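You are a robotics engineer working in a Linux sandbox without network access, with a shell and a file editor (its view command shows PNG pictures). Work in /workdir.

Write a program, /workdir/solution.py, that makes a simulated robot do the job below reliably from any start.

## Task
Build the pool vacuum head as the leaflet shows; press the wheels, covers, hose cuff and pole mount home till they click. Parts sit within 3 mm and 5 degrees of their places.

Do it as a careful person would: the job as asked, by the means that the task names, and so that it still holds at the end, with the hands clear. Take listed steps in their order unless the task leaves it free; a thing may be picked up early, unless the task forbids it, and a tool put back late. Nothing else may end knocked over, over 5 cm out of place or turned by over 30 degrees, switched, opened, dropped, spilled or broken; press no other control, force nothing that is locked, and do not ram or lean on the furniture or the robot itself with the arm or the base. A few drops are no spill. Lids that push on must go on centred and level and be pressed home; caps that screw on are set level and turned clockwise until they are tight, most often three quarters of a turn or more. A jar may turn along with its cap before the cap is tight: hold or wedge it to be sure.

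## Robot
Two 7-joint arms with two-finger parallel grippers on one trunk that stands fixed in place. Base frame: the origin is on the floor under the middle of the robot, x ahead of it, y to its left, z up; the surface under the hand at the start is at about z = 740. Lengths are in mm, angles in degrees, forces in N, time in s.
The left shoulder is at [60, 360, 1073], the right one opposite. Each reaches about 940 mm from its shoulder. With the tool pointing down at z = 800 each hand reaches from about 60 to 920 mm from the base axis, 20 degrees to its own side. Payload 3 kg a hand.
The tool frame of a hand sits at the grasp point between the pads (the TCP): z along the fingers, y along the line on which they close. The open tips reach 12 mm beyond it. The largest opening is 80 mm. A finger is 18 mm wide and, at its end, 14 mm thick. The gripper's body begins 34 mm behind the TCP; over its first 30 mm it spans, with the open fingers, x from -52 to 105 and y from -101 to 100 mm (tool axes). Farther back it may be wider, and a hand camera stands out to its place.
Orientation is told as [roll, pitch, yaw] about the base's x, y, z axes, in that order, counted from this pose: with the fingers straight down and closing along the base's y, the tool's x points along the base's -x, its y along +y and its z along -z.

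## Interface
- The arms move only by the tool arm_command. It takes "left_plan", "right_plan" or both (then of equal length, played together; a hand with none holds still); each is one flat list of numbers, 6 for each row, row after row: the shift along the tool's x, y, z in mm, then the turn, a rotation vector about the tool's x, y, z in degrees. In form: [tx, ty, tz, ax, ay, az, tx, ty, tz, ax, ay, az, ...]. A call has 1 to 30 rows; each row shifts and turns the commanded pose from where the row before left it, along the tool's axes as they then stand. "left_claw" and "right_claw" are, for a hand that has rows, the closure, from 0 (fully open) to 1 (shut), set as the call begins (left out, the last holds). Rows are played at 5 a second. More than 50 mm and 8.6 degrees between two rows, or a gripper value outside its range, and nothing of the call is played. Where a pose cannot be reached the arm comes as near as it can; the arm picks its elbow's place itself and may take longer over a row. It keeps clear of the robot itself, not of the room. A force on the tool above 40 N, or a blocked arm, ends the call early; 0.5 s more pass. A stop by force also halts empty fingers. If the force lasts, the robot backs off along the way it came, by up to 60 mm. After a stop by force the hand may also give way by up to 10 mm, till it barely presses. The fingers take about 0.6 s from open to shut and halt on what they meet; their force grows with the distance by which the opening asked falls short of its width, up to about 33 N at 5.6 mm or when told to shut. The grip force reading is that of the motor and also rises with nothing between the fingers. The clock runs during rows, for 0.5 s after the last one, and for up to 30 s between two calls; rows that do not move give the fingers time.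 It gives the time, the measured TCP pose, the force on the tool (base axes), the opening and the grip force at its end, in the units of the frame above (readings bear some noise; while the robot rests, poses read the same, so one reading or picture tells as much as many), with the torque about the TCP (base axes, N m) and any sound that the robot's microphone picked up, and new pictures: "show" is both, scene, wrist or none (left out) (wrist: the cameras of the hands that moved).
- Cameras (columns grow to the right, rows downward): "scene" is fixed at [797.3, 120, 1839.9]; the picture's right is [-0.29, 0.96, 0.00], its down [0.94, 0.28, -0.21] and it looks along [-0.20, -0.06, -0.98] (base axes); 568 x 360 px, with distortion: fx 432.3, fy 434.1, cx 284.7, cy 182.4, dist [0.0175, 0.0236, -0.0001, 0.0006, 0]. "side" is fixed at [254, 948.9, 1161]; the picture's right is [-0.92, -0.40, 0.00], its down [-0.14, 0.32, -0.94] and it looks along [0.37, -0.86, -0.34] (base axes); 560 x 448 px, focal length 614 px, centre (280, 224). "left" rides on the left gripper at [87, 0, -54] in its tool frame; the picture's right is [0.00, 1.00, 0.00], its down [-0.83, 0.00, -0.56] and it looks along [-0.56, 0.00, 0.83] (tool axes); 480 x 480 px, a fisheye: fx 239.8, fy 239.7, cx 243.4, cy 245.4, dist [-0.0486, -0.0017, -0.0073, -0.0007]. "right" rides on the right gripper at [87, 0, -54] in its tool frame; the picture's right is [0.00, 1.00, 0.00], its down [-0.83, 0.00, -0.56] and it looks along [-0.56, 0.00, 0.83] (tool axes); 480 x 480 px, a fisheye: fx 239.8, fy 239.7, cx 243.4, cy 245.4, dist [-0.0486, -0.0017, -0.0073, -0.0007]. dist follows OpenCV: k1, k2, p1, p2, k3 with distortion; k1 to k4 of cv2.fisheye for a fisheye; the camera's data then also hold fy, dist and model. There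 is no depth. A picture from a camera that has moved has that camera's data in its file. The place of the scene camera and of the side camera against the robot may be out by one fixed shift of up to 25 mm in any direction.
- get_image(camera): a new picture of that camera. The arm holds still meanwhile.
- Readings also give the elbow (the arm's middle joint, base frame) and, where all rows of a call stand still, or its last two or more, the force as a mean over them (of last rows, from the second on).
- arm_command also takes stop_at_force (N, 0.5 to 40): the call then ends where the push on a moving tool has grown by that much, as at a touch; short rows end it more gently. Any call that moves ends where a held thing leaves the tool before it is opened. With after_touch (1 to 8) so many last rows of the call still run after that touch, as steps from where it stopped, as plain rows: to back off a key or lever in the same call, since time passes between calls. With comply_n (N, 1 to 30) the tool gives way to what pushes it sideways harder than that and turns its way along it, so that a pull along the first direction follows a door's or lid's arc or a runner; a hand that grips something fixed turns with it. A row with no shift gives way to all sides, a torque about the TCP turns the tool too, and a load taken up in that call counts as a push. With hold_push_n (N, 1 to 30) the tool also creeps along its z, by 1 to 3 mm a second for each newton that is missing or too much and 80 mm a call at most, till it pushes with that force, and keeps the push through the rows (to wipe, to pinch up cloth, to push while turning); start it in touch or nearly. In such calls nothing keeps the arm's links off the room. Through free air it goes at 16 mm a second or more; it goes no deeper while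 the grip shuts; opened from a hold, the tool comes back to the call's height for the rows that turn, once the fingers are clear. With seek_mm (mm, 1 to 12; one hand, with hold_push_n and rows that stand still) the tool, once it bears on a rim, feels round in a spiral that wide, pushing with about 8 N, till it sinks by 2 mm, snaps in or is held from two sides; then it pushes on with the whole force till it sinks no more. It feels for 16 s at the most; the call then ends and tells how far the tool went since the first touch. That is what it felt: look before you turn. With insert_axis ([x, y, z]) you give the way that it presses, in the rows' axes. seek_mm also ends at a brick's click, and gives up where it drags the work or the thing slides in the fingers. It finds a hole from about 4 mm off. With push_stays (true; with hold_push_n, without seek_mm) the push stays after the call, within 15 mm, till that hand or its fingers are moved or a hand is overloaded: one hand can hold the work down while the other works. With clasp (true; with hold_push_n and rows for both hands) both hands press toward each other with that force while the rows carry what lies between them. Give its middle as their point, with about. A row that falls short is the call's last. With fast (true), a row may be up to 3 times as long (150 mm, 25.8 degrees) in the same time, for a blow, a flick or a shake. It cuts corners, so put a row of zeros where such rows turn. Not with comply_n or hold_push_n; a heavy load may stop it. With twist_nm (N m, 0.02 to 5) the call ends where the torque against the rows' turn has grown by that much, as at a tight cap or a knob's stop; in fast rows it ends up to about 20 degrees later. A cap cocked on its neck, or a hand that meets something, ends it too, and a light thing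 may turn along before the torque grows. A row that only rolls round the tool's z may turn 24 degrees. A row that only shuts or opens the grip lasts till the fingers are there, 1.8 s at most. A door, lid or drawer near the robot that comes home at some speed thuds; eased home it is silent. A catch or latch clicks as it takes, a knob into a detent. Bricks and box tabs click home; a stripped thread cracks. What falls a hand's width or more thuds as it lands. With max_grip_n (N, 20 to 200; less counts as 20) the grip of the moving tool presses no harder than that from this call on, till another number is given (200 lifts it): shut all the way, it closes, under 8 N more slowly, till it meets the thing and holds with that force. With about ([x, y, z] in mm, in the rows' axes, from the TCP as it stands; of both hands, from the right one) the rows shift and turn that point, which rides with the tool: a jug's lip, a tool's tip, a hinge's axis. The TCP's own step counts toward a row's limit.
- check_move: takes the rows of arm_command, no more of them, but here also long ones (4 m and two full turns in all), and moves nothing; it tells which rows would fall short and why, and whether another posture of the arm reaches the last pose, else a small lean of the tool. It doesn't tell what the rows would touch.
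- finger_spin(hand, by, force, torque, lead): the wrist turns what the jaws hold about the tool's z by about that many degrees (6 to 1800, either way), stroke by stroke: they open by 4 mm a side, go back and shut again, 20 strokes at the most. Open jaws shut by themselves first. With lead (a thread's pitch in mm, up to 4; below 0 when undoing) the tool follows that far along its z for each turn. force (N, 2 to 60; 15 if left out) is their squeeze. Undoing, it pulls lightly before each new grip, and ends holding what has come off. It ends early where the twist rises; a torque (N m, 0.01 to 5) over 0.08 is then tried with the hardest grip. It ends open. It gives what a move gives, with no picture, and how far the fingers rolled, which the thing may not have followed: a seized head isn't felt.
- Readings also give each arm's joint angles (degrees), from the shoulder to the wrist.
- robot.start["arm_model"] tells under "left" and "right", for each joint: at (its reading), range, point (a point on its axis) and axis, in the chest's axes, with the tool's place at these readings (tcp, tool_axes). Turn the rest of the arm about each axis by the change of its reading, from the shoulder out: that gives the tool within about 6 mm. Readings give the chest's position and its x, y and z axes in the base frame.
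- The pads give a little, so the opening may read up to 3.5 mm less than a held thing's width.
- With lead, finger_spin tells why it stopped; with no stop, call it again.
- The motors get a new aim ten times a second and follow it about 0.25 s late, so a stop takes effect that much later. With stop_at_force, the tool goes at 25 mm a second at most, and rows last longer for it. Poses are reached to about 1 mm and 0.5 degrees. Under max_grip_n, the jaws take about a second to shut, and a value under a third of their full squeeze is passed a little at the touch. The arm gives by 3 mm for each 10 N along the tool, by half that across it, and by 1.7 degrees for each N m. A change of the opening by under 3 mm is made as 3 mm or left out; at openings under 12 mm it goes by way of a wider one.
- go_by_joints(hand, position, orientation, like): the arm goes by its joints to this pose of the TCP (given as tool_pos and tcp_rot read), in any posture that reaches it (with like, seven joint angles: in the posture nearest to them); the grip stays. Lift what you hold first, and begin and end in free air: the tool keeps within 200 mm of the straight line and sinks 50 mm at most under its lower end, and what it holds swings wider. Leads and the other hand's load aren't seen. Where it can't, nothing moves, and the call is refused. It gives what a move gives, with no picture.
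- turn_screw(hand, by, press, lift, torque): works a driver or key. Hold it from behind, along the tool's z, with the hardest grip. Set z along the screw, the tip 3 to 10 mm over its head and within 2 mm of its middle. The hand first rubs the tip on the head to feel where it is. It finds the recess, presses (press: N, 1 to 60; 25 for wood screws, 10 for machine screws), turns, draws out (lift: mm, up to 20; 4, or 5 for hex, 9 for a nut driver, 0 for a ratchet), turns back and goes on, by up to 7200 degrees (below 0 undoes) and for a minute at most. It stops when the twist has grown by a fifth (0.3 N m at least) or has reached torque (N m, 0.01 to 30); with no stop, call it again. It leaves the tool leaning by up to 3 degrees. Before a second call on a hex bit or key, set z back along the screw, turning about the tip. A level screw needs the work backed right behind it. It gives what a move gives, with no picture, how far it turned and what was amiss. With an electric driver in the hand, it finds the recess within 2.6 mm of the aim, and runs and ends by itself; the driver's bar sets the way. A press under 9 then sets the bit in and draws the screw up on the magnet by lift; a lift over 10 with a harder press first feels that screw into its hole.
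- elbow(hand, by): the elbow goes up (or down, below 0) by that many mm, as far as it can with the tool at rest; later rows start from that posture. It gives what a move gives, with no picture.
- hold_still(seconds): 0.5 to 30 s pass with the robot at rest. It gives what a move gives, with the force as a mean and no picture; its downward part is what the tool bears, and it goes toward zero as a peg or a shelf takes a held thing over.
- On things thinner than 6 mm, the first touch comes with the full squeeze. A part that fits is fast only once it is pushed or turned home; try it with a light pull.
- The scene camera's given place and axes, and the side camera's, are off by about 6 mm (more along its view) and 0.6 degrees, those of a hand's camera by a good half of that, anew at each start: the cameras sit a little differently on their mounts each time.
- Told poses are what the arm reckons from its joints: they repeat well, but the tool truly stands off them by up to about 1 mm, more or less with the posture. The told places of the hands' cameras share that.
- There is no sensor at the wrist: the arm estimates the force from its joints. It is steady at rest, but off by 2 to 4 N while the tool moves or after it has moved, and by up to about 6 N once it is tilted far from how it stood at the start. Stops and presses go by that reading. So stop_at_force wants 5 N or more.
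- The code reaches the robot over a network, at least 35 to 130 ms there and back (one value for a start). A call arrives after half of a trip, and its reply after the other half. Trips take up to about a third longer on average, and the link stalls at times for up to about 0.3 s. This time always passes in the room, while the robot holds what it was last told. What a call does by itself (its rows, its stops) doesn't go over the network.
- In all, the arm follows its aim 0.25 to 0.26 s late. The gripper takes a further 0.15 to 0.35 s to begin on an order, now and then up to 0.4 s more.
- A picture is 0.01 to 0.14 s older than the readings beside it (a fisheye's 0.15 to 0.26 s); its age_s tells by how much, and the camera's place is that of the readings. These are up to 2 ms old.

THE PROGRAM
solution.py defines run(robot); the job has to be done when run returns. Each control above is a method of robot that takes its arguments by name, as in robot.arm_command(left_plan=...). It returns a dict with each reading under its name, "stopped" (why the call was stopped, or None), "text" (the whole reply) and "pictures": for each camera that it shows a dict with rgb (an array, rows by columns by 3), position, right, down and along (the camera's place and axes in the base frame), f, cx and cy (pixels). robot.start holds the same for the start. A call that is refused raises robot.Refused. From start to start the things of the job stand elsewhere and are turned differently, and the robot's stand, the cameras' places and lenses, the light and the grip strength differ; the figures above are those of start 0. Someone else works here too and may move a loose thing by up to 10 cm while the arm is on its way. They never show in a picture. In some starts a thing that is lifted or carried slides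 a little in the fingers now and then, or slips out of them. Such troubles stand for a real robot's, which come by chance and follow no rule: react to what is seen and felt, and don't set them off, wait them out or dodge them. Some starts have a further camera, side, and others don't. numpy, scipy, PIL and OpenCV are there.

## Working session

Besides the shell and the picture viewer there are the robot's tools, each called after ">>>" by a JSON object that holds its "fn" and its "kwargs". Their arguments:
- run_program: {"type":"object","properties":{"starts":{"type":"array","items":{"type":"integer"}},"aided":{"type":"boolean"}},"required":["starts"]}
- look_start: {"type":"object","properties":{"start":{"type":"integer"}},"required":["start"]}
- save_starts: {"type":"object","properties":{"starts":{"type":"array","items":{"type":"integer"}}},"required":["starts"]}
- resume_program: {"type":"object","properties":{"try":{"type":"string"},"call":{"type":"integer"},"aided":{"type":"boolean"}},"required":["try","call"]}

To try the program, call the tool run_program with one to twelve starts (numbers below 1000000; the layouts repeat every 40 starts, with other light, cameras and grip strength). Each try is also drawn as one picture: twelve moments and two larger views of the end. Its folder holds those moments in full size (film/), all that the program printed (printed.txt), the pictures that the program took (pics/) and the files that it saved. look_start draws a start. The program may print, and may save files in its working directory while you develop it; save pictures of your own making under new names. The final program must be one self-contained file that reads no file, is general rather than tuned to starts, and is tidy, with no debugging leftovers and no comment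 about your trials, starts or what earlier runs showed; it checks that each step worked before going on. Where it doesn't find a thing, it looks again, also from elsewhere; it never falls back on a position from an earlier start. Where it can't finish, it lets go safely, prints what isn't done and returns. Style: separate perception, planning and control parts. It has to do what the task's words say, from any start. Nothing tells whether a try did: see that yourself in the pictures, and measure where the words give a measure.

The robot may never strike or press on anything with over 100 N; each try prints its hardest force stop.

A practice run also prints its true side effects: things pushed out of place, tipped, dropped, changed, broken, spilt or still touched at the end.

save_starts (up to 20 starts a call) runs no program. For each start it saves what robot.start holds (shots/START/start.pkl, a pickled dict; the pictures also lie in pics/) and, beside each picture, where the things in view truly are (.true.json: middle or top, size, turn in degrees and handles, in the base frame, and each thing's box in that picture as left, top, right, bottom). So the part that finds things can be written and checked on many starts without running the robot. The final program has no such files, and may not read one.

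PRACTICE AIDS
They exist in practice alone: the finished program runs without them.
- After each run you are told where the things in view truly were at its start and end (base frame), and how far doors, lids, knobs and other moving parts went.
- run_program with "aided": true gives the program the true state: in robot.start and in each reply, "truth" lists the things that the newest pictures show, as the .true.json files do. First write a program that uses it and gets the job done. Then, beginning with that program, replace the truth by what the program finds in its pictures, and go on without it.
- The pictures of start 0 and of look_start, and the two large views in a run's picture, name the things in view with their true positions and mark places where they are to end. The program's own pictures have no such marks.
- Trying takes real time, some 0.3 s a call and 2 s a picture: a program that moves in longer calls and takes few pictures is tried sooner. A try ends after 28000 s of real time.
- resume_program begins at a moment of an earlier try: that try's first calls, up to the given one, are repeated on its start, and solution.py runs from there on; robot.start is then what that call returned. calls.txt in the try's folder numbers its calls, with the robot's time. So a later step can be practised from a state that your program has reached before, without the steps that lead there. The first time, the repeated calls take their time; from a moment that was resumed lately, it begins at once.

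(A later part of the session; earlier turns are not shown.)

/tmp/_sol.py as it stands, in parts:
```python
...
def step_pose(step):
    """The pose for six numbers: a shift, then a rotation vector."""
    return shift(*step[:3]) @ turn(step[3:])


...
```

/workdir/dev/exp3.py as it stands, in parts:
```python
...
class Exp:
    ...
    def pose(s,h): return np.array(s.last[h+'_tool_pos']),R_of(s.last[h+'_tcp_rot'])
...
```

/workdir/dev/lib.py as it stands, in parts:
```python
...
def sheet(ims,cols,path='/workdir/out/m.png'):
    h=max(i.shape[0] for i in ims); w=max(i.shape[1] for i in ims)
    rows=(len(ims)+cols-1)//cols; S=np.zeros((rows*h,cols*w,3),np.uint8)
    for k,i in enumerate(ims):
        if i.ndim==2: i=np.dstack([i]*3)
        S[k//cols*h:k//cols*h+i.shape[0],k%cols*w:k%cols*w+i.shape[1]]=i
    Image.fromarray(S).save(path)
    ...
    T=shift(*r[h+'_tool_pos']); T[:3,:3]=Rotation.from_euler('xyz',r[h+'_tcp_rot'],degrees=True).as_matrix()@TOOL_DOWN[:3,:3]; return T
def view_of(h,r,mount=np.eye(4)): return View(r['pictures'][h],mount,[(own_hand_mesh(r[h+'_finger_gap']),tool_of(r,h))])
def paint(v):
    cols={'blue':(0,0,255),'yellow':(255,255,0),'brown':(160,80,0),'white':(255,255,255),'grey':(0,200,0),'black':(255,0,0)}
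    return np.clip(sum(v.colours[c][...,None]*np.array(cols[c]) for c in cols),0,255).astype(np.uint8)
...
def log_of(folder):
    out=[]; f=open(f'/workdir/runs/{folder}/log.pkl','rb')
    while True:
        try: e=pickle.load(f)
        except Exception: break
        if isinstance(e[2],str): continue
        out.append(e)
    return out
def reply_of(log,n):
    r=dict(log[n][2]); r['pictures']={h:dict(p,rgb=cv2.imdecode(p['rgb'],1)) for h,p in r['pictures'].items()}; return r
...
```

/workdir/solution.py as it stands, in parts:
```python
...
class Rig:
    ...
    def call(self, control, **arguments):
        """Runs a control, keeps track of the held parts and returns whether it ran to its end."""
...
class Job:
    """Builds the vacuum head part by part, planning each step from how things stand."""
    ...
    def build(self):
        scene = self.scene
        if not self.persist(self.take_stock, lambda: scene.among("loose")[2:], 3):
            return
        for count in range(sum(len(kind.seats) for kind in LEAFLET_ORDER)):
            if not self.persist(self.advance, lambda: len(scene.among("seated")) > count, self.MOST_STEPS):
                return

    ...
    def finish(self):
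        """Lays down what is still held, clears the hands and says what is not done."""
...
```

```bash
cd /workdir/runs/010_start2; grep -v -e "follow body" -e "missing.*False" trace.txt | grep -v "follow.*True" | cut -c1-190 | sed -n 8,200p
```

```text
  58.9 #31     find pole mount 1  ['pole mount 748 204 755 up 0.0 1.0 0.0 q0.60']
  58.9 #31     find weight 4  ['weight 640 -67 749 up 0.0 0.0 1.0 q0.70', 'weight 461 -203 748 up 0.0 0.0 1.0 q0.69', 'weight 640 -148 748 up -0.0 0.0 1.0 q0.65', 'weight 730 20 749 up 0.0 -
  58.9 #31  PICK wheel
 104.2 #39     closed left 762.5 326.2 759.8 lean 1 gap 42.6 off -0.2 0.0 0.2 0.0 0.3 0.0
 107.7 #40  HANDOVER left cost 9.3
 116.3 #44     hold True -0.2 -0.6 -2.4 0.2 0.2 0.0  sup 0.52 0.53 0.53
 124.5 #49     closed right 541.3 -133.3 856.2 lean 44 gap 13.1 off -1.5 0.0 -0.0 0.0 -0.0 0.0
 129.7 #51  INSERT right seat 3 cost 0.9 lean 0
 137.4 #54     hold True -1.7 -0.1 0.6 0.0 -0.0 -0.2  sup 0.74 0.79 0.79
 140.7 #56     hold True -1.7 -0.3 0.5 0.1 0.0 -0.2  sup 0.79 0.81 0.82
 149.9 #59     glide right STOP {'pace': 1.0, 'touch': 6} to goal -0.1 0.5 -3.8 part in body 122.5 46.2 23.4
 152.9 #60     text arm_command ['heard: snap']
 152.9 #60     glide right STOP {'pace': 1.0, 'touch': 22} to goal -0.2 0.3 -15.0 part in body 122.8 46.4 23.6
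 158.8 #63  PICK wheel
 180.1 #71     closed right 419.7 32.7 760.4 lean 0 gap 42.6 off -0.0 0.0 -0.2 0.0 -0.3 0.0
 183.6 #72  HANDOVER right cost 8.6
 186.0 #73     text go_by_joints ['stopped (right hand): the held thing left the tool; the commanded pose is now the measured one']
 186.0 #73  SETBACK the wheel slipped out of the fingers
 186.0 #73  PICK wheel
 186.0 #73  LOOKFOR wheel
 188.9 #75     find wheel 1  ['wheel 452 1 754 up 0.3 -0.2 0.9 q0.66']
 211.0 #83     closed right 454.2 -0.9 760.6 lean 9 gap 42.2 off -0.5 0.0 0.9 0.0 0.1 0.0
 214.5 #84  HANDOVER right cost 7.9
 229.7 #91     hold True 0.4 -0.1 -0.1 -0.0 -0.1 0.0  sup 0.55 0.55 0.55
 238.3 #96     closed left 539.5 -109.5 853.6 lean 54 gap 13.1 off 0.1 0.0 0.7 0.0 0.0 0.0
 243.4 #98  INSERT left seat 1 cost 1.1 lean 0
 254.4 #103    hold True -0.9 -0.9 -3.1 0.4 0.0 0.3 SLID sup 0.61 0.76 0.79
 257.7 #105    hold True 0.0 -0.1 -0.3 0.1 0.0 0.1  sup 0.74 0.76 0.75
 267.1 #108    text arm_command ['heard: snap']
 267.1 #108    glide left STOP {'pace': 1.0, 'touch': 6} to goal 0.1 -0.3 -3.5 part in body -122.3 46.1 23.1
 272.9 #111 PICK wheel
 294.6 #119    closed left 428.9 193.7 761.7 lean 15 gap 42.2 off 0.3 -0.0 -0.2 0.0 0.0 -0.0
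 298.2 #120 HANDOVER left cost 8.1
 307.5 #124    hold True -0.6 -0.4 -0.1 -0.0 0.2 0.0  sup 0.51 0.53 0.54
 315.7 #129    closed right 540.8 -129.9 852.9 lean 51 gap 13.1 off -1.0 0.0 0.1 0.0 -0.0 0.0
 321.1 #131 INSERT right seat 2 cost 1.0 lean 0
 328.7 #134    hold True -0.9 -0.2 4.9 0.2 0.0 0.0 SLID sup 0.70 0.87 0.87
 328.7 #134 SETBACK the wheel can't be brought to its seat as it is
 328.7 #134 HANDOVER right cost 8.1
 339.3 #138    hold True -0.8 0.4 -0.1 -0.1 0.0 0.2  sup 0.80 0.80 0.80
 347.8 #143    closed left 541.0 -101.6 882.2 lean 60 gap 13.1 off 0.4 0.0 0.1 0.0 0.0 0.0
 352.8 #145 INSERT left seat 0 cost 0.8 lean 0
 360.8 #149    hold True -4.1 0.0 2.2 0.1 0.0 0.3 SLID sup 0.66 0.80 0.78
 364.1 #151    hold True 0.4 0.0 -0.0 0.0 0.0 0.0  sup 0.87 0.87 0.83
 373.1 #154    text arm_command ['heard: snap']
 373.1 #154    glide left STOP {'pace': 1.0, 'touch': 6} to goal -0.3 0.3 -4.2 part in body -121.9 -45.8 23.8
 379.0 #157 PICK wheel
 401.7 #166    closed right 372.6 397.8 761.1 lean 15 gap 42.2 off 0.3 0.0 0.7 0.0 0.2 0.0
 405.3 #167 HANDOVER right cost 8.1
 418.0 #173    hold True -0.9 -0.2 0.0 0.1 -0.3 -0.0  sup 0.53 0.53 0.53
 426.4 #178    closed left 539.2 -109.5 853.6 lean 51 gap 13.1 off 0.4 0.0 -0.3 0.0 0.0 0.0
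 431.5 #180 INSERT left seat 2 cost 0.9 lean 0
 439.9 #185    hold True -2.7 -0.2 3.3 -0.0 -0.0 -0.2 SLID sup 0.65 0.78 0.75
 443.2 #187    hold True -0.2 0.0 0.1 -0.0 -0.0 -0.0  sup 0.85 0.86 0.86
 449.9 #189    glide left STOP {'pace': 1.0, 'touch': 6} to goal -0.5 -0.6 -10.5 part in body 121.6 -45.6 30.1
 451.9 #191    hold True -0.1 -0.2 0.1 -0.1 -0.0 0.1 SLID sup 0.59 0.80 0.78
 456.3 #192    text arm_command ['heard: snap']
 456.3 #192    glide left STOP {'pace': 1.0, 'touch': 6} to goal -0.1 0.0 -3.9 part in body 122.2 -46.0 23.5
 461.9 #195 PICK weight
 472.7 #200    follow weight 1 False q0.29 729.9 18.7 748.0 d 0.0 0.0 0.0 0.0deg
 472.7 #200    find weight 1  []
 472.7 #200 SETBACK the weight is no longer where it was
 472.7 #200 PICK weight
 472.7 #200 LOOKFOR weight
 477.0 #202    find weight 1  ['weight 730 20 748 up 0.0 -0.0 1.0 q0.70']
 488.6 #207    follow weight 1 False q0.28 729.9 18.7 747.8 d 0.0 0.0 0.0 0.0deg
 488.6 #207    find weight 1  []
 488.6 #207 SETBACK the weight is no longer where it was
 488.6 #207 PICK weight
 488.6 #207 LOOKFOR weight
 492.7 #209    find weight 1  ['weight 730 19 748 up 0.0 -0.0 1.0 q0.70']
 504.5 #214    follow weight 1 False q0.28 729.9 18.9 748.1 d 0.0 0.0 0.0 0.0deg
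 504.5 #214    find weight 1  []
 504.5 #214 SETBACK the weight is no longer where it was
 504.5 #214 PICK weight
 504.5 #214 LOOKFOR weight
 508.9 #216    find weight 1  ['weight 730 20 748 up 0.0 -0.0 1.0 q0.72']
 520.8 #221    follow weight 1 False q0.29 729.9 19.0 748.0 d 0.0 0.0 0.0 0.0deg
 520.8 #221    find weight 1  []
 520.8 #221 SETBACK the weight is no longer where it was
 520.8 #221 PICK weight
 520.8 #221 LOOKFOR weight
 525.1 #223    find weight 1  ['weight 730 20 748 up 0.0 -0.0 1.0 q0.71']
 537.0 #228    follow weight 1 False q0.27 729.4 18.7 747.8 d 0.0 0.0 0.0 0.0deg
 537.0 #228    find weight 1  []
 537.0 #228 SETBACK the weight is no longer where it was
 537.0 #228 PICK weight
 537.0 #228 LOOKFOR weight
 541.3 #230    find weight 1  ['weight 730 20 748 up 0.0 -0.0 1.0 q0.74']
 553.4 #235    follow weight 1 False q0.29 729.8 18.6 748.0 d 0.0 0.0 0.0 0.0deg
 553.4 #235    find weight 1  []
 553.4 #235 SETBACK the weight is no longer where it was
 553.4 #235 PICK weight
 553.4 #235 LOOKFOR weight
 557.7 #237    find weight 1  ['weight 730 20 748 up 0.0 -0.0 1.0 q0.71']
 575.7 #245    closed left 729.6 18.9 759.2 lean 1 gap 17.6 off 0.1 0.0 0.6 0.0 0.2 0.0
 579.3 #246 INSERT left seat 1 cost 1.7 lean 0
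 583.5 #248    hold True -0.9 -0.5 -1.4 0.0 0.3 -0.4  sup 0.72 0.74 0.78
 587.5 #250    hold True -0.3 -0.7 -1.4 0.1 0.3 -0.1  sup 0.77 0.77 0.78
 591.8 #252    glide left STOP {'pace': 1.0, 'touch': 6} to goal -0.6 -0.2 -3.0 part in body -68.3 34.3 21.1
 598.3 #256    sits True q0.38 0.0 0.7 0.2 -0.4 -0.3 -0.4
 598.3 #256 PICK weight
 618.4 #265    closed right 640.4 -147.0 760.3 lean 1 gap 17.6 off -0.3 0.0 0.4 0.0 -0.4 0.0
 621.9 #266 INSERT right seat 3 cost 1.6 lean 1
 626.1 #268    hold True -0.7 0.5 0.5 -0.1 -0.7 -0.0  sup 0.79 0.81 0.81
 630.2 #270    hold True -0.2 0.7 0.2 0.1 -0.5 -1.0 SLID sup 0.68 0.73 0.78
 633.5 #272    glide right STOP {'pace': 1.0, 'touch': 6} to goal -0.1 0.5 -8.7 part in body 68.5 33.9 26.8
 635.2 #274    hold True -0.4 0.2 0.0 -0.1 -0.1 -0.0 SLID sup 0.78 0.78 0.78
 637.8 #275    glide right STOP {'pace': 1.0, 'touch': 6} to goal -0.5 0.4 -8.7 part in body 68.5 34.2 26.7
 640.8 #277    glide right STOP {'pace': 1.0, 'touch': 6} to goal 0.0 -0.1 -9.0 part in body 68.0 35.0 27.1
 644.2 #279    glide right STOP {'pace': 1.0, 'touch': 6} to goal -0.2 0.4 -8.8 part in body 68.5 32.7 26.8
 647.6 #281    glide right STOP {'pace': 1.0, 'touch': 6} to goal -0.2 -0.4 -9.0 part in body 68.9 34.1 27.1
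 651.2 #283    glide right STOP {'pace': 1.0, 'touch': 6} to goal -0.4 -0.4 -9.1 part in body 66.4 34.1 27.2
 652.9 #285    hold True 0.4 -0.1 -0.1 0.1 0.0 -0.1 SLID sup 0.75 0.76 0.76
 655.9 #286    glide right STOP {'pace': 1.0, 'touch': 6} to goal -0.6 -0.3 -8.8 part in body 67.8 36.9 26.9
 660.3 #288    glide right STOP {'pace': 1.0, 'touch': 6} to goal 0.3 -0.1 -8.6 part in body 68.1 31.2 26.7
 663.8 #290    glide right STOP {'pace': 1.0, 'touch': 6} to goal 0.0 0.4 -8.8 part in body 69.6 35.0 26.9
 667.9 #292    glide right STOP {'pace': 1.0, 'touch': 6} to goal -0.7 -0.9 -8.9 part in body 66.0 33.4 27.0
 671.5 #294    glide right STOP {'pace': 1.0, 'touch': 6} to goal -0.0 -0.4 -8.8 part in body 66.5 35.1 26.9
 673.2 #296    hold True -0.0 0.1 -0.1 -0.0 -0.1 0.1 SLID sup 0.74 0.75 0.75
 676.2 #297    glide right STOP {'pace': 1.0, 'touch': 6} to goal -0.1 -0.4 -9.0 part in body 69.0 32.7 27.1
 679.1 #299    glide right STOP {'pace': 1.0, 'touch': 6} to goal -0.3 0.3 -10.1 part in body 70.9 34.2 28.2
 683.4 #301    glide right STOP {'pace': 1.0, 'touch': 6} to goal -0.0 -0.4 -9.9 part in body 65.3 33.8 28.0
 684.3 #302 SETBACK the weight would not go in
 684.3 #302 SETDOWN right
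 695.6 #307    glide right STOP {'pace': 1.5, 'touch': 6} to goal -0.3 0.4 -14.4 part in body 119.4 -181.3 9.4
 700.7 #309 PICK weight
 718.2 #317    closed right 461.8 -204.8 760.7 lean 0 gap 17.6 off -0.3 0.0 -0.5 0.0 -0.1 0.0
 721.7 #318 INSERT right seat 3 cost 1.1 lean 0
 728.0 #320    hold True -0.3 0.3 1.5 -0.1 -0.4 0.1  sup 0.76 0.77 0.78
 732.3 #322    hold True 0.5 0.5 0.6 -0.0 -0.0 -0.0  sup 0.61 0.62 0.66
 736.5 #324    glide right STOP {'pace': 1.0, 'touch': 6} to goal 0.0 0.3 -2.6 part in body 68.3 33.8 20.7
 743.2 #328    sits True q0.55 0.5 -1.1 -1.0 0.0 -0.9 0.2
 743.2 #328 PICK weight
 765.4 #337    closed left 420.8 -0.1 760.3 lean 1 gap 17.6 off 0.1 0.0 0.2 0.0 -0.1 0.0
 766.7 #338    text arm_command ['stopped in row 1 (left hand): the held thing left the tool; the commanded pose is now the measured one']
 766.7 #338 SETBACK the weight slipped out of the fingers
 766.7 #338 PICK weight
 766.7 #338 LOOKFOR weight
 776.1 #341    find weight 1  ['weight 420 -1 749 up 0.2 -0.1 1.0 q0.71']
 794.8 #350    closed left 641.1 -66.9 760.4 lean 1 gap 17.6 off -0.6 0.0 0.1 0.0 0.1 0.0
 798.4 #351 INSERT left seat 0 cost 1.2 lean 0
 801.4 #353    hold True -0.4 -0.6 1.1 -0.1 -0.1 0.1  sup 0.78 0.81 0.81
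 805.6 #355    hold True 0.4 -0.5 0.3 0.0 -0.0 -0.2  sup 0.72 0.72 0.71
 809.7 #357    glide left ran {'pace': 1.0, 'touch': 6} to goal -0.8 0.1 -2.4 part in body -67.9 -33.0 20.5
 816.2 #361    sits True q0.41 0.0 0.7 -0.4 -0.2 -0.6 -0.1
 816.2 #361 PICK weight
 831.5 #369    closed left 421.9 0.0 760.8 lean 1 gap 17.6 off -0.2 0.0 -0.3 0.0 0.2 0.0
 835.0 #370 INSERT left seat 2 cost 1.1 lean 0
 837.2 #372    hold True -0.2 -0.5 1.6 0.2 0.8 -0.2  sup 0.77 0.78 0.78
 841.3 #374    hold True 0.6 -0.4 -0.0 0.1 -0.1 0.1  sup 0.68 0.68 0.69
 844.6 #376    glide left STOP {'pace': 1.0, 'touch': 6} to goal -0.1 -0.8 -8.4 part in body 67.3 -33.8 26.5
 846.3 #378    hold True 0.3 -0.5 0.4 0.0 -0.2 0.2 SLID sup 0.69 0.70 0.69
 850.0 #379    glide left STOP {'pace': 1.0, 'touch': 6} to goal 0.4 0.8 -2.9 part in body 68.9 -34.1 21.0
 856.5 #383    sits True q0.63 0.4 0.4 -0.6 -0.0 0.3 -0.1
 856.5 #383 PICK cover
 875.3 #392    closed right 611.4 -249.9 758.6 lean 0 gap 32.0 off -0.3 0.0 0.6 0.0 0.0 0.0
 878.9 #393 INSERT right seat 1 cost 0.6 lean 0
 881.4 #395    hold True 0.2 -0.4 0.3 0.0 -0.5 -0.1  sup 0.78 0.78 0.78
 885.1 #397    hold True 0.2 -0.4 0.2 0.0 -0.6 -0.2  sup 0.78 0.79 0.79
 891.5 #399    glide right STOP {'pace': 1.0, 'touch': 6} to goal -0.6 0.3 -3.8 part in body 68.5 0.6 24.0
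 894.4 #400    text arm_command ['heard: snap']
 894.4 #400    glide right STOP {'pace': 1.0, 'touch': 22} to goal 0.3 -0.3 -13.8 part in body 68.2 0.3 23.0
 900.1 #403 PICK cover
 913.9 #411    closed right 488.8 -400.3 759.6 lean 0 gap 32.0 off -0.6 0.0 -0.5 0.0 -0.0 0.0
 917.5 #412 INSERT right seat 0 cost 0.7 lean 0
 922.1 #414    hold True 0.4 0.5 -10.5 -0.3 -0.3 -0.1 SLID sup 0.38 0.80 0.81
 925.4 #416    hold True -0.3 -0.1 0.0 -0.0 -0.0 -0.0  sup 0.83 0.83 0.83
 931.7 #418    glide right STOP {'pace': 1.0, 'touch': 6} to goal -0.3 -0.1 -4.6 part in body -68.2 0.3 24.8
 935.0 #419    text arm_command ['heard: snap']
 935.0 #419    glide right STOP {'pace': 1.0, 'touch': 22} to goal 0.4 -0.2 -13.8 part in body -68.4 -0.0 23.0
 940.9 #422 PICK hose cuff
 961.6 #431    closed left 651.8 543.4 762.4 lean 5 gap 35.8 off 0.1 0.0 -0.3 0.0 0.2 -0.0
 965.2 #432 HANDOVER left cost 9.3
 975.2 #436    hold True -0.2 -0.7 1.4 0.0 -0.2 -0.1  sup 0.52 0.52 0.52
 984.3 #441    closed right 620.0 -126.4 890.5 lean 43 gap 36.5 off -0.1 0.0 0.5 0.0 -0.2 0.0
 989.4 #443 INSERT right seat 0 cost 0.6 lean 0
 996.6 #446    hold True -3.1 0.2 1.5 0.2 0.0 -0.0  sup 0.48 0.51 0.51
1000.5 #448    hold True -3.6 0.2 1.6 0.1 -0.0 -0.0  sup 0.52 0.56 0.56
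1005.7 #450    glide right STOP {'pace': 1.0, 'touch': 6} to goal -0.1 -0.8 -4.8 part in body -0.7 -26.1 43.6
1008.9 #451    text arm_command ['heard: snap']
1008.9 #451    glide right STOP {'pace': 1.0, 'touch': 22} to goal 0.0 -0.7 -14.3 part in body -1.3 -26.0 42.2
1014.8 #454 PICK pole mount
1033.6 #463    closed left 743.0 242.7 755.3 lean 1 gap 26.2 off -0.9 0.0 0.3 -0.0 0.1 0.0
1037.1 #464 HANDOVER left cost 16.4
1049.0 #470    hold True -10.6 -0.1 4.4 7.1 10.0 -1.7 SLID sup 0.29 0.38 0.48
1049.0 #470 SETBACK the pole mount has slid in the fingers
1049.0 #470 HANDOVER left cost 17.4
1065.1 #476    hold True 2.9 -0.5 -2.7 -3.1 -8.6 1.8 SLID sup 0.47 0.57 0.61
1073.0 #481    closed right 619.7 -122.2 903.2 lean 90 gap 26.2 off 0.5 -0.0 1.3 0.0 0.4 -0.0
1078.2 #483 HANDOVER right cost 7.6
1090.8 #489    hold True 2.1 -0.1 3.9 1.5 -0.1 -0.2 SLID sup 0.33 0.59 0.59
1099.0 #494    closed left 621.3 -106.2 870.3 lean 46 gap 26.9 off -1.2 0.0 -0.2 0.0 0.0 0.0
```

```bash
cd /workdir/runs/010_start2; awk '$1>1099' trace.txt | grep -v -e "missing.*False" | cut -c1-150 | head -120; head -5 trace.txt | cut -c1-150
```

```text
1103.9 #496 INSERT left seat 0 cost 0.4 lean 0
1113.6 #500    hold True -0.9 -0.6 1.1 0.5 -0.6 0.2  sup 0.57 0.58 0.58
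1113.6 #500    follow body 1 True q0.68 604.5 119.5 740.7 d 0.7 1.0 0.3 0.0deg
1117.6 #502    hold True -1.0 -0.5 1.1 0.5 -1.3 -0.2  sup 0.57 0.58 0.58
1117.6 #502    follow body 1 True q0.54 604.5 119.4 741.3 d 0.0 -0.1 0.5 0.1deg
1120.8 #504    glide left STOP {'pace': 1.0, 'touch': 6} to goal -0.0 -0.2 -12.5 part in body -0.4 42.7 72.5
1122.5 #506    hold True -1.4 -0.7 1.1 0.5 -1.0 0.3 SLID sup 0.60 0.61 0.62
1122.5 #506    follow body 1 True q0.52 604.2 119.4 741.1 d -0.4 0.1 -0.2 0.0deg
1125.3 #507    glide left STOP {'pace': 1.0, 'touch': 6} to goal -0.1 -0.1 -12.6 part in body -0.1 42.7 72.6
1128.8 #509    glide left STOP {'pace': 1.0, 'touch': 6} to goal -0.1 0.2 -12.5 part in body 0.0 41.5 72.5
1132.5 #511    glide left STOP {'pace': 1.0, 'touch': 6} to goal -0.3 0.1 -12.5 part in body -0.0 44.1 72.5
1136.0 #513    glide left STOP {'pace': 1.0, 'touch': 6} to goal -0.1 -0.0 -12.7 part in body -1.1 43.0 72.7
1139.4 #515    glide left STOP {'pace': 1.0, 'touch': 6} to goal -0.8 0.2 -12.8 part in body 1.3 43.4 72.8
1141.1 #517    hold True 0.4 0.0 -0.1 -0.0 -1.0 0.5 SLID sup 0.62 0.62 0.62
1141.1 #517    follow body 1 True q0.51 604.3 119.4 741.1 d 0.2 -0.0 -0.0 0.1deg
1143.9 #518    glide left STOP {'pace': 1.0, 'touch': 6} to goal -0.8 0.3 -12.6 part in body 0.6 40.7 72.6
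1148.2 #520    glide left STOP {'pace': 1.0, 'touch': 6} to goal -0.1 -0.1 -12.3 part in body -0.1 45.2 72.3
1152.1 #522    glide left STOP {'pace': 1.0, 'touch': 6} to goal -0.7 -0.1 -12.6 part in body -1.3 42.3 72.6
1155.8 #524    glide left STOP {'pace': 1.0, 'touch': 6} to goal -0.5 0.1 -12.5 part in body 1.2 44.4 72.5
1159.5 #526    glide left STOP {'pace': 1.0, 'touch': 6} to goal 0.1 0.2 -12.4 part in body 1.7 41.1 72.4
1161.2 #528    hold True -0.0 -0.2 0.2 0.0 0.0 -0.3 SLID sup 0.59 0.60 0.61
1161.2 #528    follow body 1 True q0.47 604.5 119.5 741.3 d 0.1 0.1 0.2 0.0deg
1164.5 #529    glide left STOP {'pace': 1.0, 'touch': 6} to goal -0.0 -0.1 -12.3 part in body -1.5 44.0 72.3
1168.0 #531    glide left STOP {'pace': 1.0, 'touch': 6} to goal -0.3 0.2 -12.6 part in body -2.1 42.9 72.6
1172.3 #533    glide left STOP {'pace': 1.0, 'touch': 6} to goal -0.1 -0.1 -12.4 part in body 2.1 42.7 72.4
1173.2 #534 SETBACK the pole mount would not go in
1173.2 #534 SETDOWN left
1185.8 #540    glide left STOP {'pace': 1.5, 'touch': 6} to goal -0.1 -0.3 -13.9 part in body 119.3 -204.4 50.7
1190.9 #542 PICK pole mount
1193.8 #545    follow pole mount 1 True q0.69 399.4 1.4 790.3 d -0.7 1.2 -1.5 0.6deg
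1193.8 #545    follow pole mount 1 True q0.69 399.4 1.4 790.4 d 0.0 0.0 0.0 0.0deg
1197.2 #547    follow pole mount 1 True q0.74 399.9 1.2 791.1 d 0.6 -0.2 0.7 0.2deg
1197.2 #547    follow pole mount 2 True q0.68 399.8 1.4 791.2 d -0.1 0.2 0.1 0.1deg
1202.7 #550    closed left 399.7 0.4 836.7 lean 0 gap 26.9 off -0.8 0.0 -0.5 0.0 -0.2 0.0
1206.3 #551 INSERT left seat 0 cost 0.4 lean 0
1209.9 #553    hold True -0.1 -0.1 0.4 -0.6 0.0 0.0  sup 0.60 0.60 0.61
1209.9 #553    follow body 1 True q0.60 603.9 119.3 740.6 d -0.5 -0.3 -0.7 0.1deg
1213.9 #555    hold True -0.1 -0.1 0.6 -0.6 0.0 -0.0  sup 0.61 0.60 0.61
1213.9 #555    follow body 1 True q0.48 604.0 119.3 741.0 d 0.1 0.0 0.4 0.1deg
1216.7 #557    glide left STOP {'pace': 1.0, 'touch': 6} to goal 0.7 0.4 -12.5 part in body 0.1 42.2 72.5
1218.4 #559    hold True -0.0 -0.0 0.6 -0.5 0.0 0.1 SLID sup 0.58 0.59 0.59
1218.4 #559    follow body 1 True q0.45 604.2 119.1 741.0 d 0.2 -0.2 0.0 0.1deg
1220.8 #560    glide left STOP {'pace': 1.0, 'touch': 6} to goal -1.1 -0.2 -12.7 part in body -0.1 43.7 72.7
1224.2 #562    glide left STOP {'pace': 1.0, 'touch': 6} to goal 0.1 -0.1 -12.8 part in body -0.1 43.5 72.8
1227.9 #564    glide left STOP {'pace': 1.0, 'touch': 6} to goal -0.3 0.2 -12.5 part in body 0.2 41.5 72.5
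1231.6 #566    glide left STOP {'pace': 1.0, 'touch': 6} to goal -0.3 -0.2 -12.7 part in body 0.9 43.2 72.7
1235.3 #568    glide left STOP {'pace': 1.0, 'touch': 6} to goal -0.3 0.1 -12.7 part in body -0.9 43.0 72.7
1237.0 #570    hold True 0.5 -0.2 -0.2 -0.1 -0.1 -0.2 SLID sup 0.58 0.60 0.60
1237.0 #570    follow body 1 True q0.48 604.0 119.1 741.0 d -0.2 0.0 0.1 0.0deg
1239.8 #571    glide left STOP {'pace': 1.0, 'touch': 6} to goal 0.4 -0.0 -12.4 part in body 0.1 44.7 72.4
1244.0 #573    glide left STOP {'pace': 1.0, 'touch': 6} to goal -0.1 0.4 -12.3 part in body 0.2 40.2 72.3
1247.7 #575    glide left STOP {'pace': 1.0, 'touch': 6} to goal -0.4 0.1 -12.2 part in body 1.1 44.1 72.2
1251.5 #577    glide left STOP {'pace': 1.0, 'touch': 6} to goal -0.4 -0.0 -12.5 part in body -1.1 41.7 72.5
1255.1 #579    glide left STOP {'pace': 1.0, 'touch': 6} to goal 0.6 -0.1 -12.5 part in body -1.2 43.2 72.5
1256.8 #581    hold True 0.2 -0.2 0.2 -0.0 0.0 0.5 SLID sup 0.56 0.58 0.58
1256.8 #581    follow body 1 True q0.49 604.2 119.0 741.1 d 0.2 -0.1 0.1 0.0deg
1259.7 #582    glide left STOP {'pace': 1.0, 'touch': 6} to goal -0.5 -0.2 -12.5 part in body 1.1 41.9 72.5
1263.1 #584    glide left STOP {'pace': 1.0, 'touch': 6} to goal 0.1 0.2 -12.6 part in body 2.7 42.5 72.6
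1267.0 #586    glide left STOP {'pace': 1.0, 'touch': 6} to goal 0.0 0.6 -12.5 part in body -2.1 42.8 72.5
1267.9 #587 SETBACK the pole mount would not go in
1267.9 #587 SETDOWN left
1280.5 #593    glide left STOP {'pace': 1.5, 'touch': 6} to goal 0.1 -0.2 -13.7 part in body 118.4 -204.6 50.9
1285.6 #595 PICK pole mount
1288.5 #598    follow pole mount 1 True q0.72 398.9 0.8 790.4 d -0.9 0.5 -1.3 0.8deg
1288.5 #598    follow pole mount 1 True q0.72 398.9 0.8 790.4 d -0.0 0.0 -0.0 0.0deg
1291.9 #600    follow pole mount 1 True q0.72 399.0 0.5 791.0 d 0.1 -0.3 0.6 0.8deg
1291.9 #600    follow pole mount 2 True q0.71 399.2 0.5 791.2 d 0.2 0.1 0.2 0.2deg
1297.4 #603    closed left 399.1 0.6 836.7 lean 0 gap 26.9 off 0.1 0.0 -0.5 0.0 0.1 0.0
1301.0 #604 INSERT left seat 0 cost 0.4 lean 0
1306.3 #606    hold True 0.0 -0.6 0.3 0.4 0.1 -6.5  sup 0.55 0.53 0.57
1306.3 #606    follow body 1 True q0.71 604.5 119.4 741.0 d 0.3 0.4 -0.1 0.1deg
1310.3 #608    hold True -0.2 -0.6 0.1 0.3 0.1 -6.4  sup 0.57 0.50 0.58
1310.3 #608    follow body 1 True q0.57 604.4 119.4 741.0 d -0.1 -0.0 0.1 0.1deg
1313.4 #610    glide left STOP {'pace': 1.0, 'touch': 6} to goal -0.6 0.3 -12.9 part in body 0.5 43.2 72.9
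1315.2 #612    hold True 0.6 -0.5 -0.3 0.2 -1.0 -5.7 SLID sup 0.58 0.59 0.59
1315.2 #612    follow body 1 True q0.53 604.5 119.3 741.2 d 0.1 -0.1 0.1 0.0deg
1317.5 #613    glide left STOP {'pace': 1.0, 'touch': 6} to goal -0.0 -0.1 -12.4 part in body -0.2 42.6 72.4
1321.0 #615    glide left STOP {'pace': 1.0, 'touch': 6} to goal -0.1 0.1 -12.4 part in body 0.1 41.5 72.4
1324.7 #617    glide left STOP {'pace': 1.0, 'touch': 6} to goal 0.1 0.3 -12.4 part in body 0.2 44.0 72.4
1327.9 #619    glide left STOP {'pace': 1.0, 'touch': 6} to goal -0.0 0.5 -12.4 part in body -0.8 42.5 72.4
1331.5 #621    glide left STOP {'pace': 1.0, 'touch': 6} to goal -0.1 -0.3 -12.5 part in body 0.7 42.8 72.5
1333.2 #623    hold True 0.4 -0.1 0.1 0.2 -1.0 -0.4 SLID sup 0.57 0.58 0.57
1333.2 #623    follow body 1 True q0.54 604.3 119.4 741.3 d -0.2 0.1 0.2 0.0deg
1336.4 #624    glide left STOP {'pace': 1.0, 'touch': 6} to goal -0.6 0.3 -12.4 part in body 0.7 40.7 72.4
1340.6 #626    glide left STOP {'pace': 1.0, 'touch': 6} to goal -0.3 0.3 -11.9 part in body -0.1 45.4 72.0
1344.7 #628    glide left STOP {'pace': 1.0, 'touch': 6} to goal 0.2 -0.0 -12.3 part in body -1.0 41.5 72.4
1348.4 #630    glide left STOP {'pace': 1.0, 'touch': 6} to goal 0.1 -0.4 -12.2 part in body 0.9 43.6 72.2
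1351.8 #632    glide left STOP {'pace': 1.0, 'touch': 6} to goal -0.2 -0.1 -12.3 part in body 1.0 41.7 72.4
1353.5 #634    hold True 0.1 0.0 -0.0 -0.2 -1.0 -2.4 SLID sup 0.57 0.58 0.59
1353.5 #634    follow body 1 True q0.52 604.6 119.3 741.1 d 0.3 -0.1 -0.3 0.0deg
1356.8 #635    glide left STOP {'pace': 1.0, 'touch': 6} to goal -0.9 0.1 -12.6 part in body -1.4 44.4 72.6
1360.3 #637    glide left STOP {'pace': 1.0, 'touch': 6} to goal -1.0 0.2 -12.6 part in body -2.2 43.2 72.6
1364.2 #639    glide left STOP {'pace': 1.0, 'touch': 6} to goal 0.1 -0.1 -12.4 part in body 2.2 42.9 72.4
1365.2 #640 SETBACK the pole mount would not go in
1365.2 #640 SETDOWN left
1377.6 #646    glide left STOP {'pace': 1.5, 'touch': 6} to goal -0.2 -0.6 -13.5 part in body 118.8 -204.4 50.6
1382.7 #648 PICK pole mount
1385.7 #651    follow pole mount 1 True q0.72 400.4 1.5 790.2 d 0.2 1.0 -1.3 1.9deg
1385.7 #651    follow pole mount 1 True q0.72 400.4 1.5 790.2 d 0.0 -0.0 0.0 0.1deg
1389.1 #653    follow pole mount 1 True q0.71 400.4 1.4 791.1 d 0.0 -0.1 0.8 0.7deg
1389.1 #653    follow pole mount 2 True q0.70 400.6 1.7 791.3 d 0.1 0.3 0.2 0.3deg
1394.6 #656    closed left 401.3 1.3 836.5 lean 0 gap 26.9 off 0.2 0.0 -0.2 0.0 -0.4 0.0
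1398.2 #657 INSERT left seat 0 cost 0.4 lean 0
1402.2 #659    hold True 0.0 0.0 0.8 -0.5 -0.0 0.5  sup 0.61 0.61 0.61
1402.2 #659    follow body 1 True q0.62 603.7 119.7 740.7 d -1.0 0.4 -0.4 0.4deg
1406.2 #661    hold True 0.2 -0.4 0.8 -0.4 -0.0 0.7  sup 0.58 0.60 0.60
1406.2 #661    follow body 1 True q0.49 603.9 119.1 741.0 d 0.3 -0.6 0.3 0.5deg
1409.4 #663    glide left STOP {'pace': 1.0, 'touch': 6} to goal -0.1 -0.0 -12.9 part in body -0.2 42.5 72.9
1411.1 #665    hold True 1.0 -0.3 0.4 -0.4 -0.2 0.7 SLID sup 0.55 0.57 0.58
1411.1 #665    follow body 1 True q0.48 603.7 119.0 741.1 d -0.2 -0.1 0.1 0.0deg
1413.8 #666    glide left STOP {'pace': 1.0, 'touch': 6} to goal -0.2 0.3 -12.6 part in body 0.2 42.9 72.6
1417.1 #668    glide left STOP {'pace': 1.0, 'touch': 6} to goal -0.6 -0.3 -12.6 part in body -0.4 44.5 72.6
1420.8 #670    glide left STOP {'pace': 1.0, 'touch': 6} to goal 0.3 0.4 -12.5 part in body 0.3 41.2 72.5
1424.1 #672    glide left STOP {'pace': 1.0, 'touch': 6} to goal 0.0 -0.5 -12.3 part in body 0.8 42.9 72.3
1427.4 #674    glide left STOP {'pace': 1.0, 'touch': 6} to goal -0.2 0.5 -12.6 part in body -0.8 42.8 72.6
1429.1 #676    hold True -0.1 -0.0 -0.1 -0.1 0.5 -0.3 SLID sup 0.54 0.55 0.55
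1429.1 #676    follow body 1 True q0.51 604.1 119.0 741.1 d 0.3 0.1 0.0 0.1deg
1432.2 #677    glide left STOP {'pace': 1.0, 'touch': 6} to goal 0.1 -0.1 -12.4 part in body -0.1 44.8 72.4
1436.0 #679    glide left STOP {'pace': 1.0, 'touch': 6} to goal -0.6 -0.1 -12.2 part in body -0.1 40.7 72.2
1441.3 #681    glide left STOP {'pace': 1.0, 'touch': 6} to goal -0.5 -0.3 -4.6 part in body 0.9 44.3 64.6
  29.1 #18     find body 1  ['body 602 118 741 up -0.0 -0.0 1.0 q0.48']
  29.1 #18     find leaflet 1  ['leaflet 925 18 750 up 0.0 -0.0 1.0 q0.57']
  43.2 #24     mount 5 -0.21 1.36 -1.41 0.02 0.05 0.21 misfit 1.5
  58.9 #31     mount 5 -0.48 -1.27 5.20 -0.03 0.07 -0.12 misfit 0.9
  58.9 #31     follow body 3 True q0.77 602.5 119.1 741.1 d 0.5 0.7 0.1 0.1deg
```

```bash
cd /workdir/runs/010_start1; grep -v -e "follow body" -e "missing.*False" -e "PICK" trace.txt | grep -v "follow.*True" | awk '$1>400 || NR<6' | cut -c1-170 | uniq -f3 | head -75
```

```text
  29.1 #18     find body 1  ['body 612 71 739 up 0.0 -0.0 1.0 q0.58']
  29.1 #18     find leaflet 1  ['leaflet 948 63 741 up -0.0 -0.0 1.0 q0.60']
  44.0 #24     mount 5 -0.20 1.19 4.48 -0.06 0.23 -0.22 misfit 1.1
  60.7 #31     mount 5 -0.31 1.11 -1.44 0.10 0.07 -0.08 misfit 1.0
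  60.7 #31     find wheel holder 1  ['wheel holder 590 355 739 up -0.0 0.0 1.0 q0.64']
 418.1 #180    closed left 755.4 76.0 759.0 lean 1 gap 17.6 off 0.1 0.0 0.3 0.0 -0.2 0.0
 421.6 #181 INSERT left seat 1 cost 1.5 lean 0
 426.3 #183    hold True -0.6 -0.3 -0.0 0.0 0.0 -0.1  sup 0.81 0.81 0.81
 430.4 #185    hold True -0.1 -0.5 -0.4 -0.0 0.4 -0.1  sup 0.78 0.78 0.79
 434.5 #187    glide left STOP {'pace': 1.0, 'touch': 6} to goal -0.8 0.1 -2.5 part in body -68.0 34.6 20.6
 441.0 #191    sits True q0.67 -0.1 -0.7 -0.5 0.3 -0.0 -0.0
 461.3 #200    closed right 694.3 -322.9 760.8 lean 1 gap 17.6 off -0.8 0.0 -0.9 0.0 -0.2 0.0
 464.9 #201 INSERT right seat 3 cost 0.9 lean 0
 468.8 #203    hold True -0.0 0.1 -0.2 0.0 0.2 -0.3  sup 0.84 0.83 0.83
 472.8 #205    hold True 0.2 0.1 -0.7 -0.0 0.2 -0.1  sup 0.70 0.73 0.73
 477.0 #207    glide right STOP {'pace': 1.0, 'touch': 6} to goal -0.4 -0.0 -2.9 part in body 68.1 34.3 21.1
 483.7 #211    sits True q0.64 0.6 -0.5 -0.3 0.4 -0.5 -0.5
 502.0 #219    closed right 647.8 -229.3 759.8 lean 1 gap 17.6 off 0.1 0.0 -0.3 0.0 0.2 0.0
 504.7 #220    text arm_command ['stopped in row 4 (right hand): the held thing left the tool; the commanded pose is now the measured one']
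 504.7 #220 SETBACK the weight slipped out of the fingers
 504.7 #220 LOOKFOR weight
 508.2 #222    find weight 1  ['weight 591 -257 748 up -0.0 0.0 1.0 q0.65']
 523.8 #230    closed right 592.6 -255.4 759.3 lean 1 gap 17.6 off 0.4 0.0 0.3 0.0 0.3 0.0
 527.3 #231 INSERT right seat 2 cost 1.5 lean 0
 531.2 #233    hold True 0.1 -0.2 0.1 0.0 -0.3 0.1  sup 0.78 0.78 0.78
 535.3 #235    hold True 0.6 -0.4 -0.5 0.0 -0.2 0.3  sup 0.65 0.65 0.67
 539.8 #237    glide right STOP {'pace': 1.0, 'touch': 6} to goal -0.0 -0.5 -3.4 part in body 67.7 -33.8 21.5
 546.5 #241    sits True q0.59 -0.5 0.6 -0.7 -0.6 -0.3 0.1
 562.2 #249    closed right 516.0 -212.8 759.5 lean 1 gap 17.6 off 0.3 -0.0 0.1 0.0 0.1 0.0
 565.7 #250 INSERT right seat 0 cost 1.5 lean 0
 569.3 #251    text go_by_joints ['stopped (right hand): the held thing left the tool; the commanded pose is now the measured one']
 569.3 #251 SETBACK the weight slipped out of the fingers
 569.3 #251 LOOKFOR weight
 576.1 #254    find weight 1  []
 580.2 #256    find weight 1 thorough []
 587.6 #258    find weight 1  []
 587.6 #258    find weight 1 thorough []
 617.6 #275    find weight 1  []
 617.6 #275    find weight 1 thorough []
 617.6 #275 SETBACK a weight is nowhere to be seen
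 617.6 #275 SETBACK no weight can be taken
 617.6 #275 LOOKFOR weight
 636.2 #278    find weight 1  []
 640.3 #280    find weight 1 thorough []
 647.5 #282    find weight 1  []
 647.5 #282    find weight 1 thorough []
 678.6 #299    find weight 1  []
 678.6 #299    find weight 1 thorough []
 678.6 #299 SETBACK a weight is nowhere to be seen
 678.6 #299 SETBACK no weight can be taken
 678.6 #299 LOOKFOR weight
 696.1 #302    find weight 1  []
 700.4 #304    find weight 1 thorough []
 707.9 #306    find weight 1  []
 707.9 #306    find weight 1 thorough []
 738.8 #323    find weight 1  []
 738.8 #323    find weight 1 thorough []
 738.8 #323 SETBACK a weight is nowhere to be seen
 738.8 #323 SETBACK no weight can be taken
 738.8 #323 LOOKFOR weight
 757.3 #326    find weight 1  []
 761.4 #328    find weight 1 thorough []
 768.9 #330    find weight 1  []
 768.9 #330    find weight 1 thorough []
 800.5 #347    find weight 1  []
 800.5 #347    find weight 1 thorough []
 800.5 #347 SETBACK a weight is nowhere to be seen
 800.5 #347 SETBACK no weight can be taken
 800.5 #347 LOOKFOR weight
 818.4 #350    find weight 1  []
 822.7 #352    find weight 1 thorough []
 830.0 #354    find weight 1  []
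 830.0 #354    find weight 1 thorough []
 862.2 #371    find weight 1  []
 862.2 #371    find weight 1 thorough []
```

```bash
cd /workdir/dev; cat > t2.py <<'EOF'
from lib import *
log=log_of('010_start1')
ims=[]
for n in (254,256,258):
    r=reply_of(log,n); (h,p),=r['pictures'].items(); v=view_of(h,r,step_pose(np.array([-0.31,1.11,-1.44,0.10,0.07,-0.08] if h=='left' else [-0.20,1.19,4.48,-0.06,0.23,-0.22])))
    ims+=[p['rgb'],paint(v)]
sheet(ims[::2]+ims[1::2],3)
EOF
python t2.py; cd ../runs/010_start1; grep -v -e "follow body" -e "missing.*False" trace.txt | awk '$1>1170' | cut -c1-170 | head -50
```

```text
1182.4 #494    find weight 1  []
1186.5 #496    find weight 1  []
1186.5 #496    find weight 1 thorough []
1194.0 #498    find weight 1  []
1194.0 #498    find weight 1 thorough []
1224.2 #515    find weight 1  []
1224.2 #515    find weight 1 thorough ['weight 413 486 769 up 0.9 -0.4 0.0 q0.38']
1244.8 #519    follow weight 1 True q0.37 414.8 490.2 769.6 d 2.0 3.8 0.2 10.0deg
1244.8 #519    follow weight 1 True q0.37 414.8 490.2 769.9 d 0.1 -0.0 0.3 0.4deg
1248.1 #521    follow weight 1 False q0.29 414.8 490.2 769.9 d 0.0 0.0 0.0 0.0deg
1248.1 #521    find weight 1  []
1248.1 #521 SETBACK the weight is no longer where it was
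1248.1 #521 PICK weight
1248.1 #521 LOOKFOR weight
1254.1 #523    find weight 1  []
1258.0 #525    find weight 1  []
1258.0 #525    find weight 1 thorough ['weight 416 486 769 up -0.1 0.5 0.9 q0.34']
1268.6 #528    follow weight 1 True q0.42 417.2 491.7 768.8 d 1.5 5.2 -0.1 5.4deg
1268.6 #528    follow weight 1 True q0.47 417.4 491.4 769.1 d 0.2 -0.3 0.4 3.7deg
1268.6 #528 SETBACK the way to the weight is not free
1268.6 #528 PICK weight
1272.9 #531    follow weight 1 True q0.52 418.6 491.2 769.2 d 1.2 -0.2 0.1 2.5deg
1272.9 #531    follow weight 1 True q0.51 418.5 491.1 769.2 d -0.1 -0.1 0.0 0.3deg
1276.2 #533    follow weight 1 True q0.45 419.4 491.5 768.0 d 0.9 0.4 -1.2 4.7deg
1276.2 #533    follow weight 2 True q0.35 417.7 489.5 766.9 d -1.7 -2.0 -1.1 4.2deg
1286.0 #537 SETBACK the fingers missed the weight
1286.0 #537 PICK weight
1293.9 #540    follow weight 1 False q0.21 417.7 489.5 766.9 d 0.0 0.0 0.0 0.0deg
1293.9 #540    find weight 1  ['weight 166 590 754 up 1.0 0.1 0.2 q0.33']
1293.9 #540 SETBACK the weight is no longer where it was
1293.9 #540 PICK weight
1304.6 #543    follow weight 1 False q0.00 165.8 589.6 753.7 d 0.0 0.0 0.0 0.0deg
1304.6 #543    find weight 1  []
1304.6 #543 SETBACK the weight is no longer where it was
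1304.6 #543 PICK weight
1304.6 #543 LOOKFOR weight
1312.2 #545    find weight 1  []
1312.2 #545 REFUSED go_by_joints it found no way there; nothing moved
1314.1 #546 REFUSED go_by_joints it found no way there; nothing moved
1314.1 #546 REFUSED go_by_joints it found no way there; nothing moved
1315.3 #547 REFUSED go_by_joints it found no way there; nothing moved
1315.3 #547 REFUSED go_by_joints it found no way there; nothing moved
1315.3 #547 REFUSED go_by_joints it found no way there; nothing moved
1316.5 #548 REFUSED go_by_joints it found no way there; nothing moved
1316.5 #548 SETBACK the left arm found no free way
1316.5 #548 SETBACK no weight can be taken
1316.5 #548 PICK weight
1316.5 #548 LOOKFOR weight
1319.2 #550    find weight 1  []
1319.2 #550 REFUSED go_by_joints it found no way there; nothing moved
```

View /workdir/out/m.png

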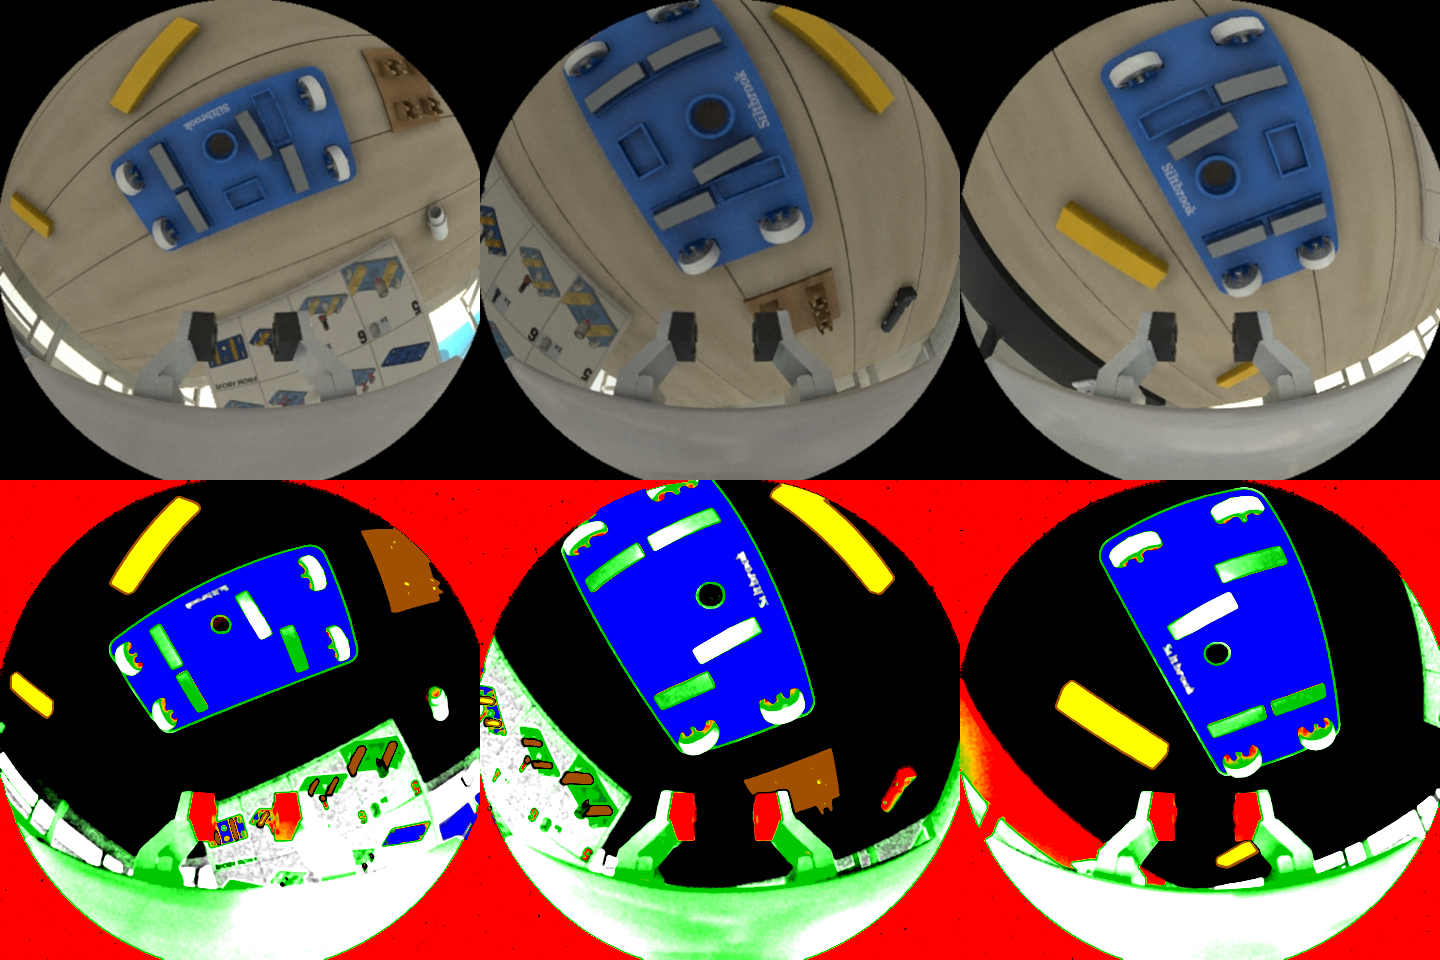

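```bash
cd /workdir/dev; cat > replay.py <<'EOF'
"""Replays a run's own solution.py on its log and stores the scene's state after each call."""
import sys,pickle,os,cv2,numpy as np
folder=f'/workdir/runs/{sys.argv[1]}'; limit=int(sys.argv[2]) if len(sys.argv)>2 else 10**6
src=open(folder+'/solution.py').read().split('# ---- development trace')[0]
exec(compile(src,'sol','exec'))
f=open(folder+'/log.pkl','rb'); states={}
class Done(BaseException): pass
class R:
    class Refused(Exception): pass
    start=pickle.load(f)[2]; n=0
    def __getattr__(s,name):
        def g(**k):
            states[s.n]=dict(things=[(t.kind.name,t.state,None if t.pose is None else t.pose.copy(),t.seat) for t in job.scene.things],mounts=dict(job.rig.mounts),holds={h:(o.grasp.pose,o.anchor) for h,o in job.rig.holds.items()})
            try: nm,kk,r=pickle.load(f)[:3]
            except Exception: raise Done
            assert nm==name
            if isinstance(r,str): raise s.Refused(r)
            s.n+=1
            if s.n>limit: raise Done
            r['pictures']={h:dict(p,rgb=cv2.imdecode(p['rgb'],1)) for h,p in r['pictures'].items()}; return r
        return g
job=Job(R())
try: job.build(); job.finish()
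except Done: pass
pickle.dump(states,open(folder+'/states.pkl','wb'))
EOF
export OMP_NUM_THREADS=1 OPENBLAS_NUM_THREADS=1; (python replay.py 010_start2 >/dev/null) & (python replay.py 010_start1 260 > /dev/null; python replay.py 009_start3 240 >/dev/null) ; wait; ls ../runs/0{09,10}*/states.pkl; tail -1 ../runs/010_start2/trace.txt
```

```text
../runs/009_start3/states.pkl
../runs/010_start1/states.pkl
../runs/010_start2/states.pkl
1454.8 #686 END cpu 148
```

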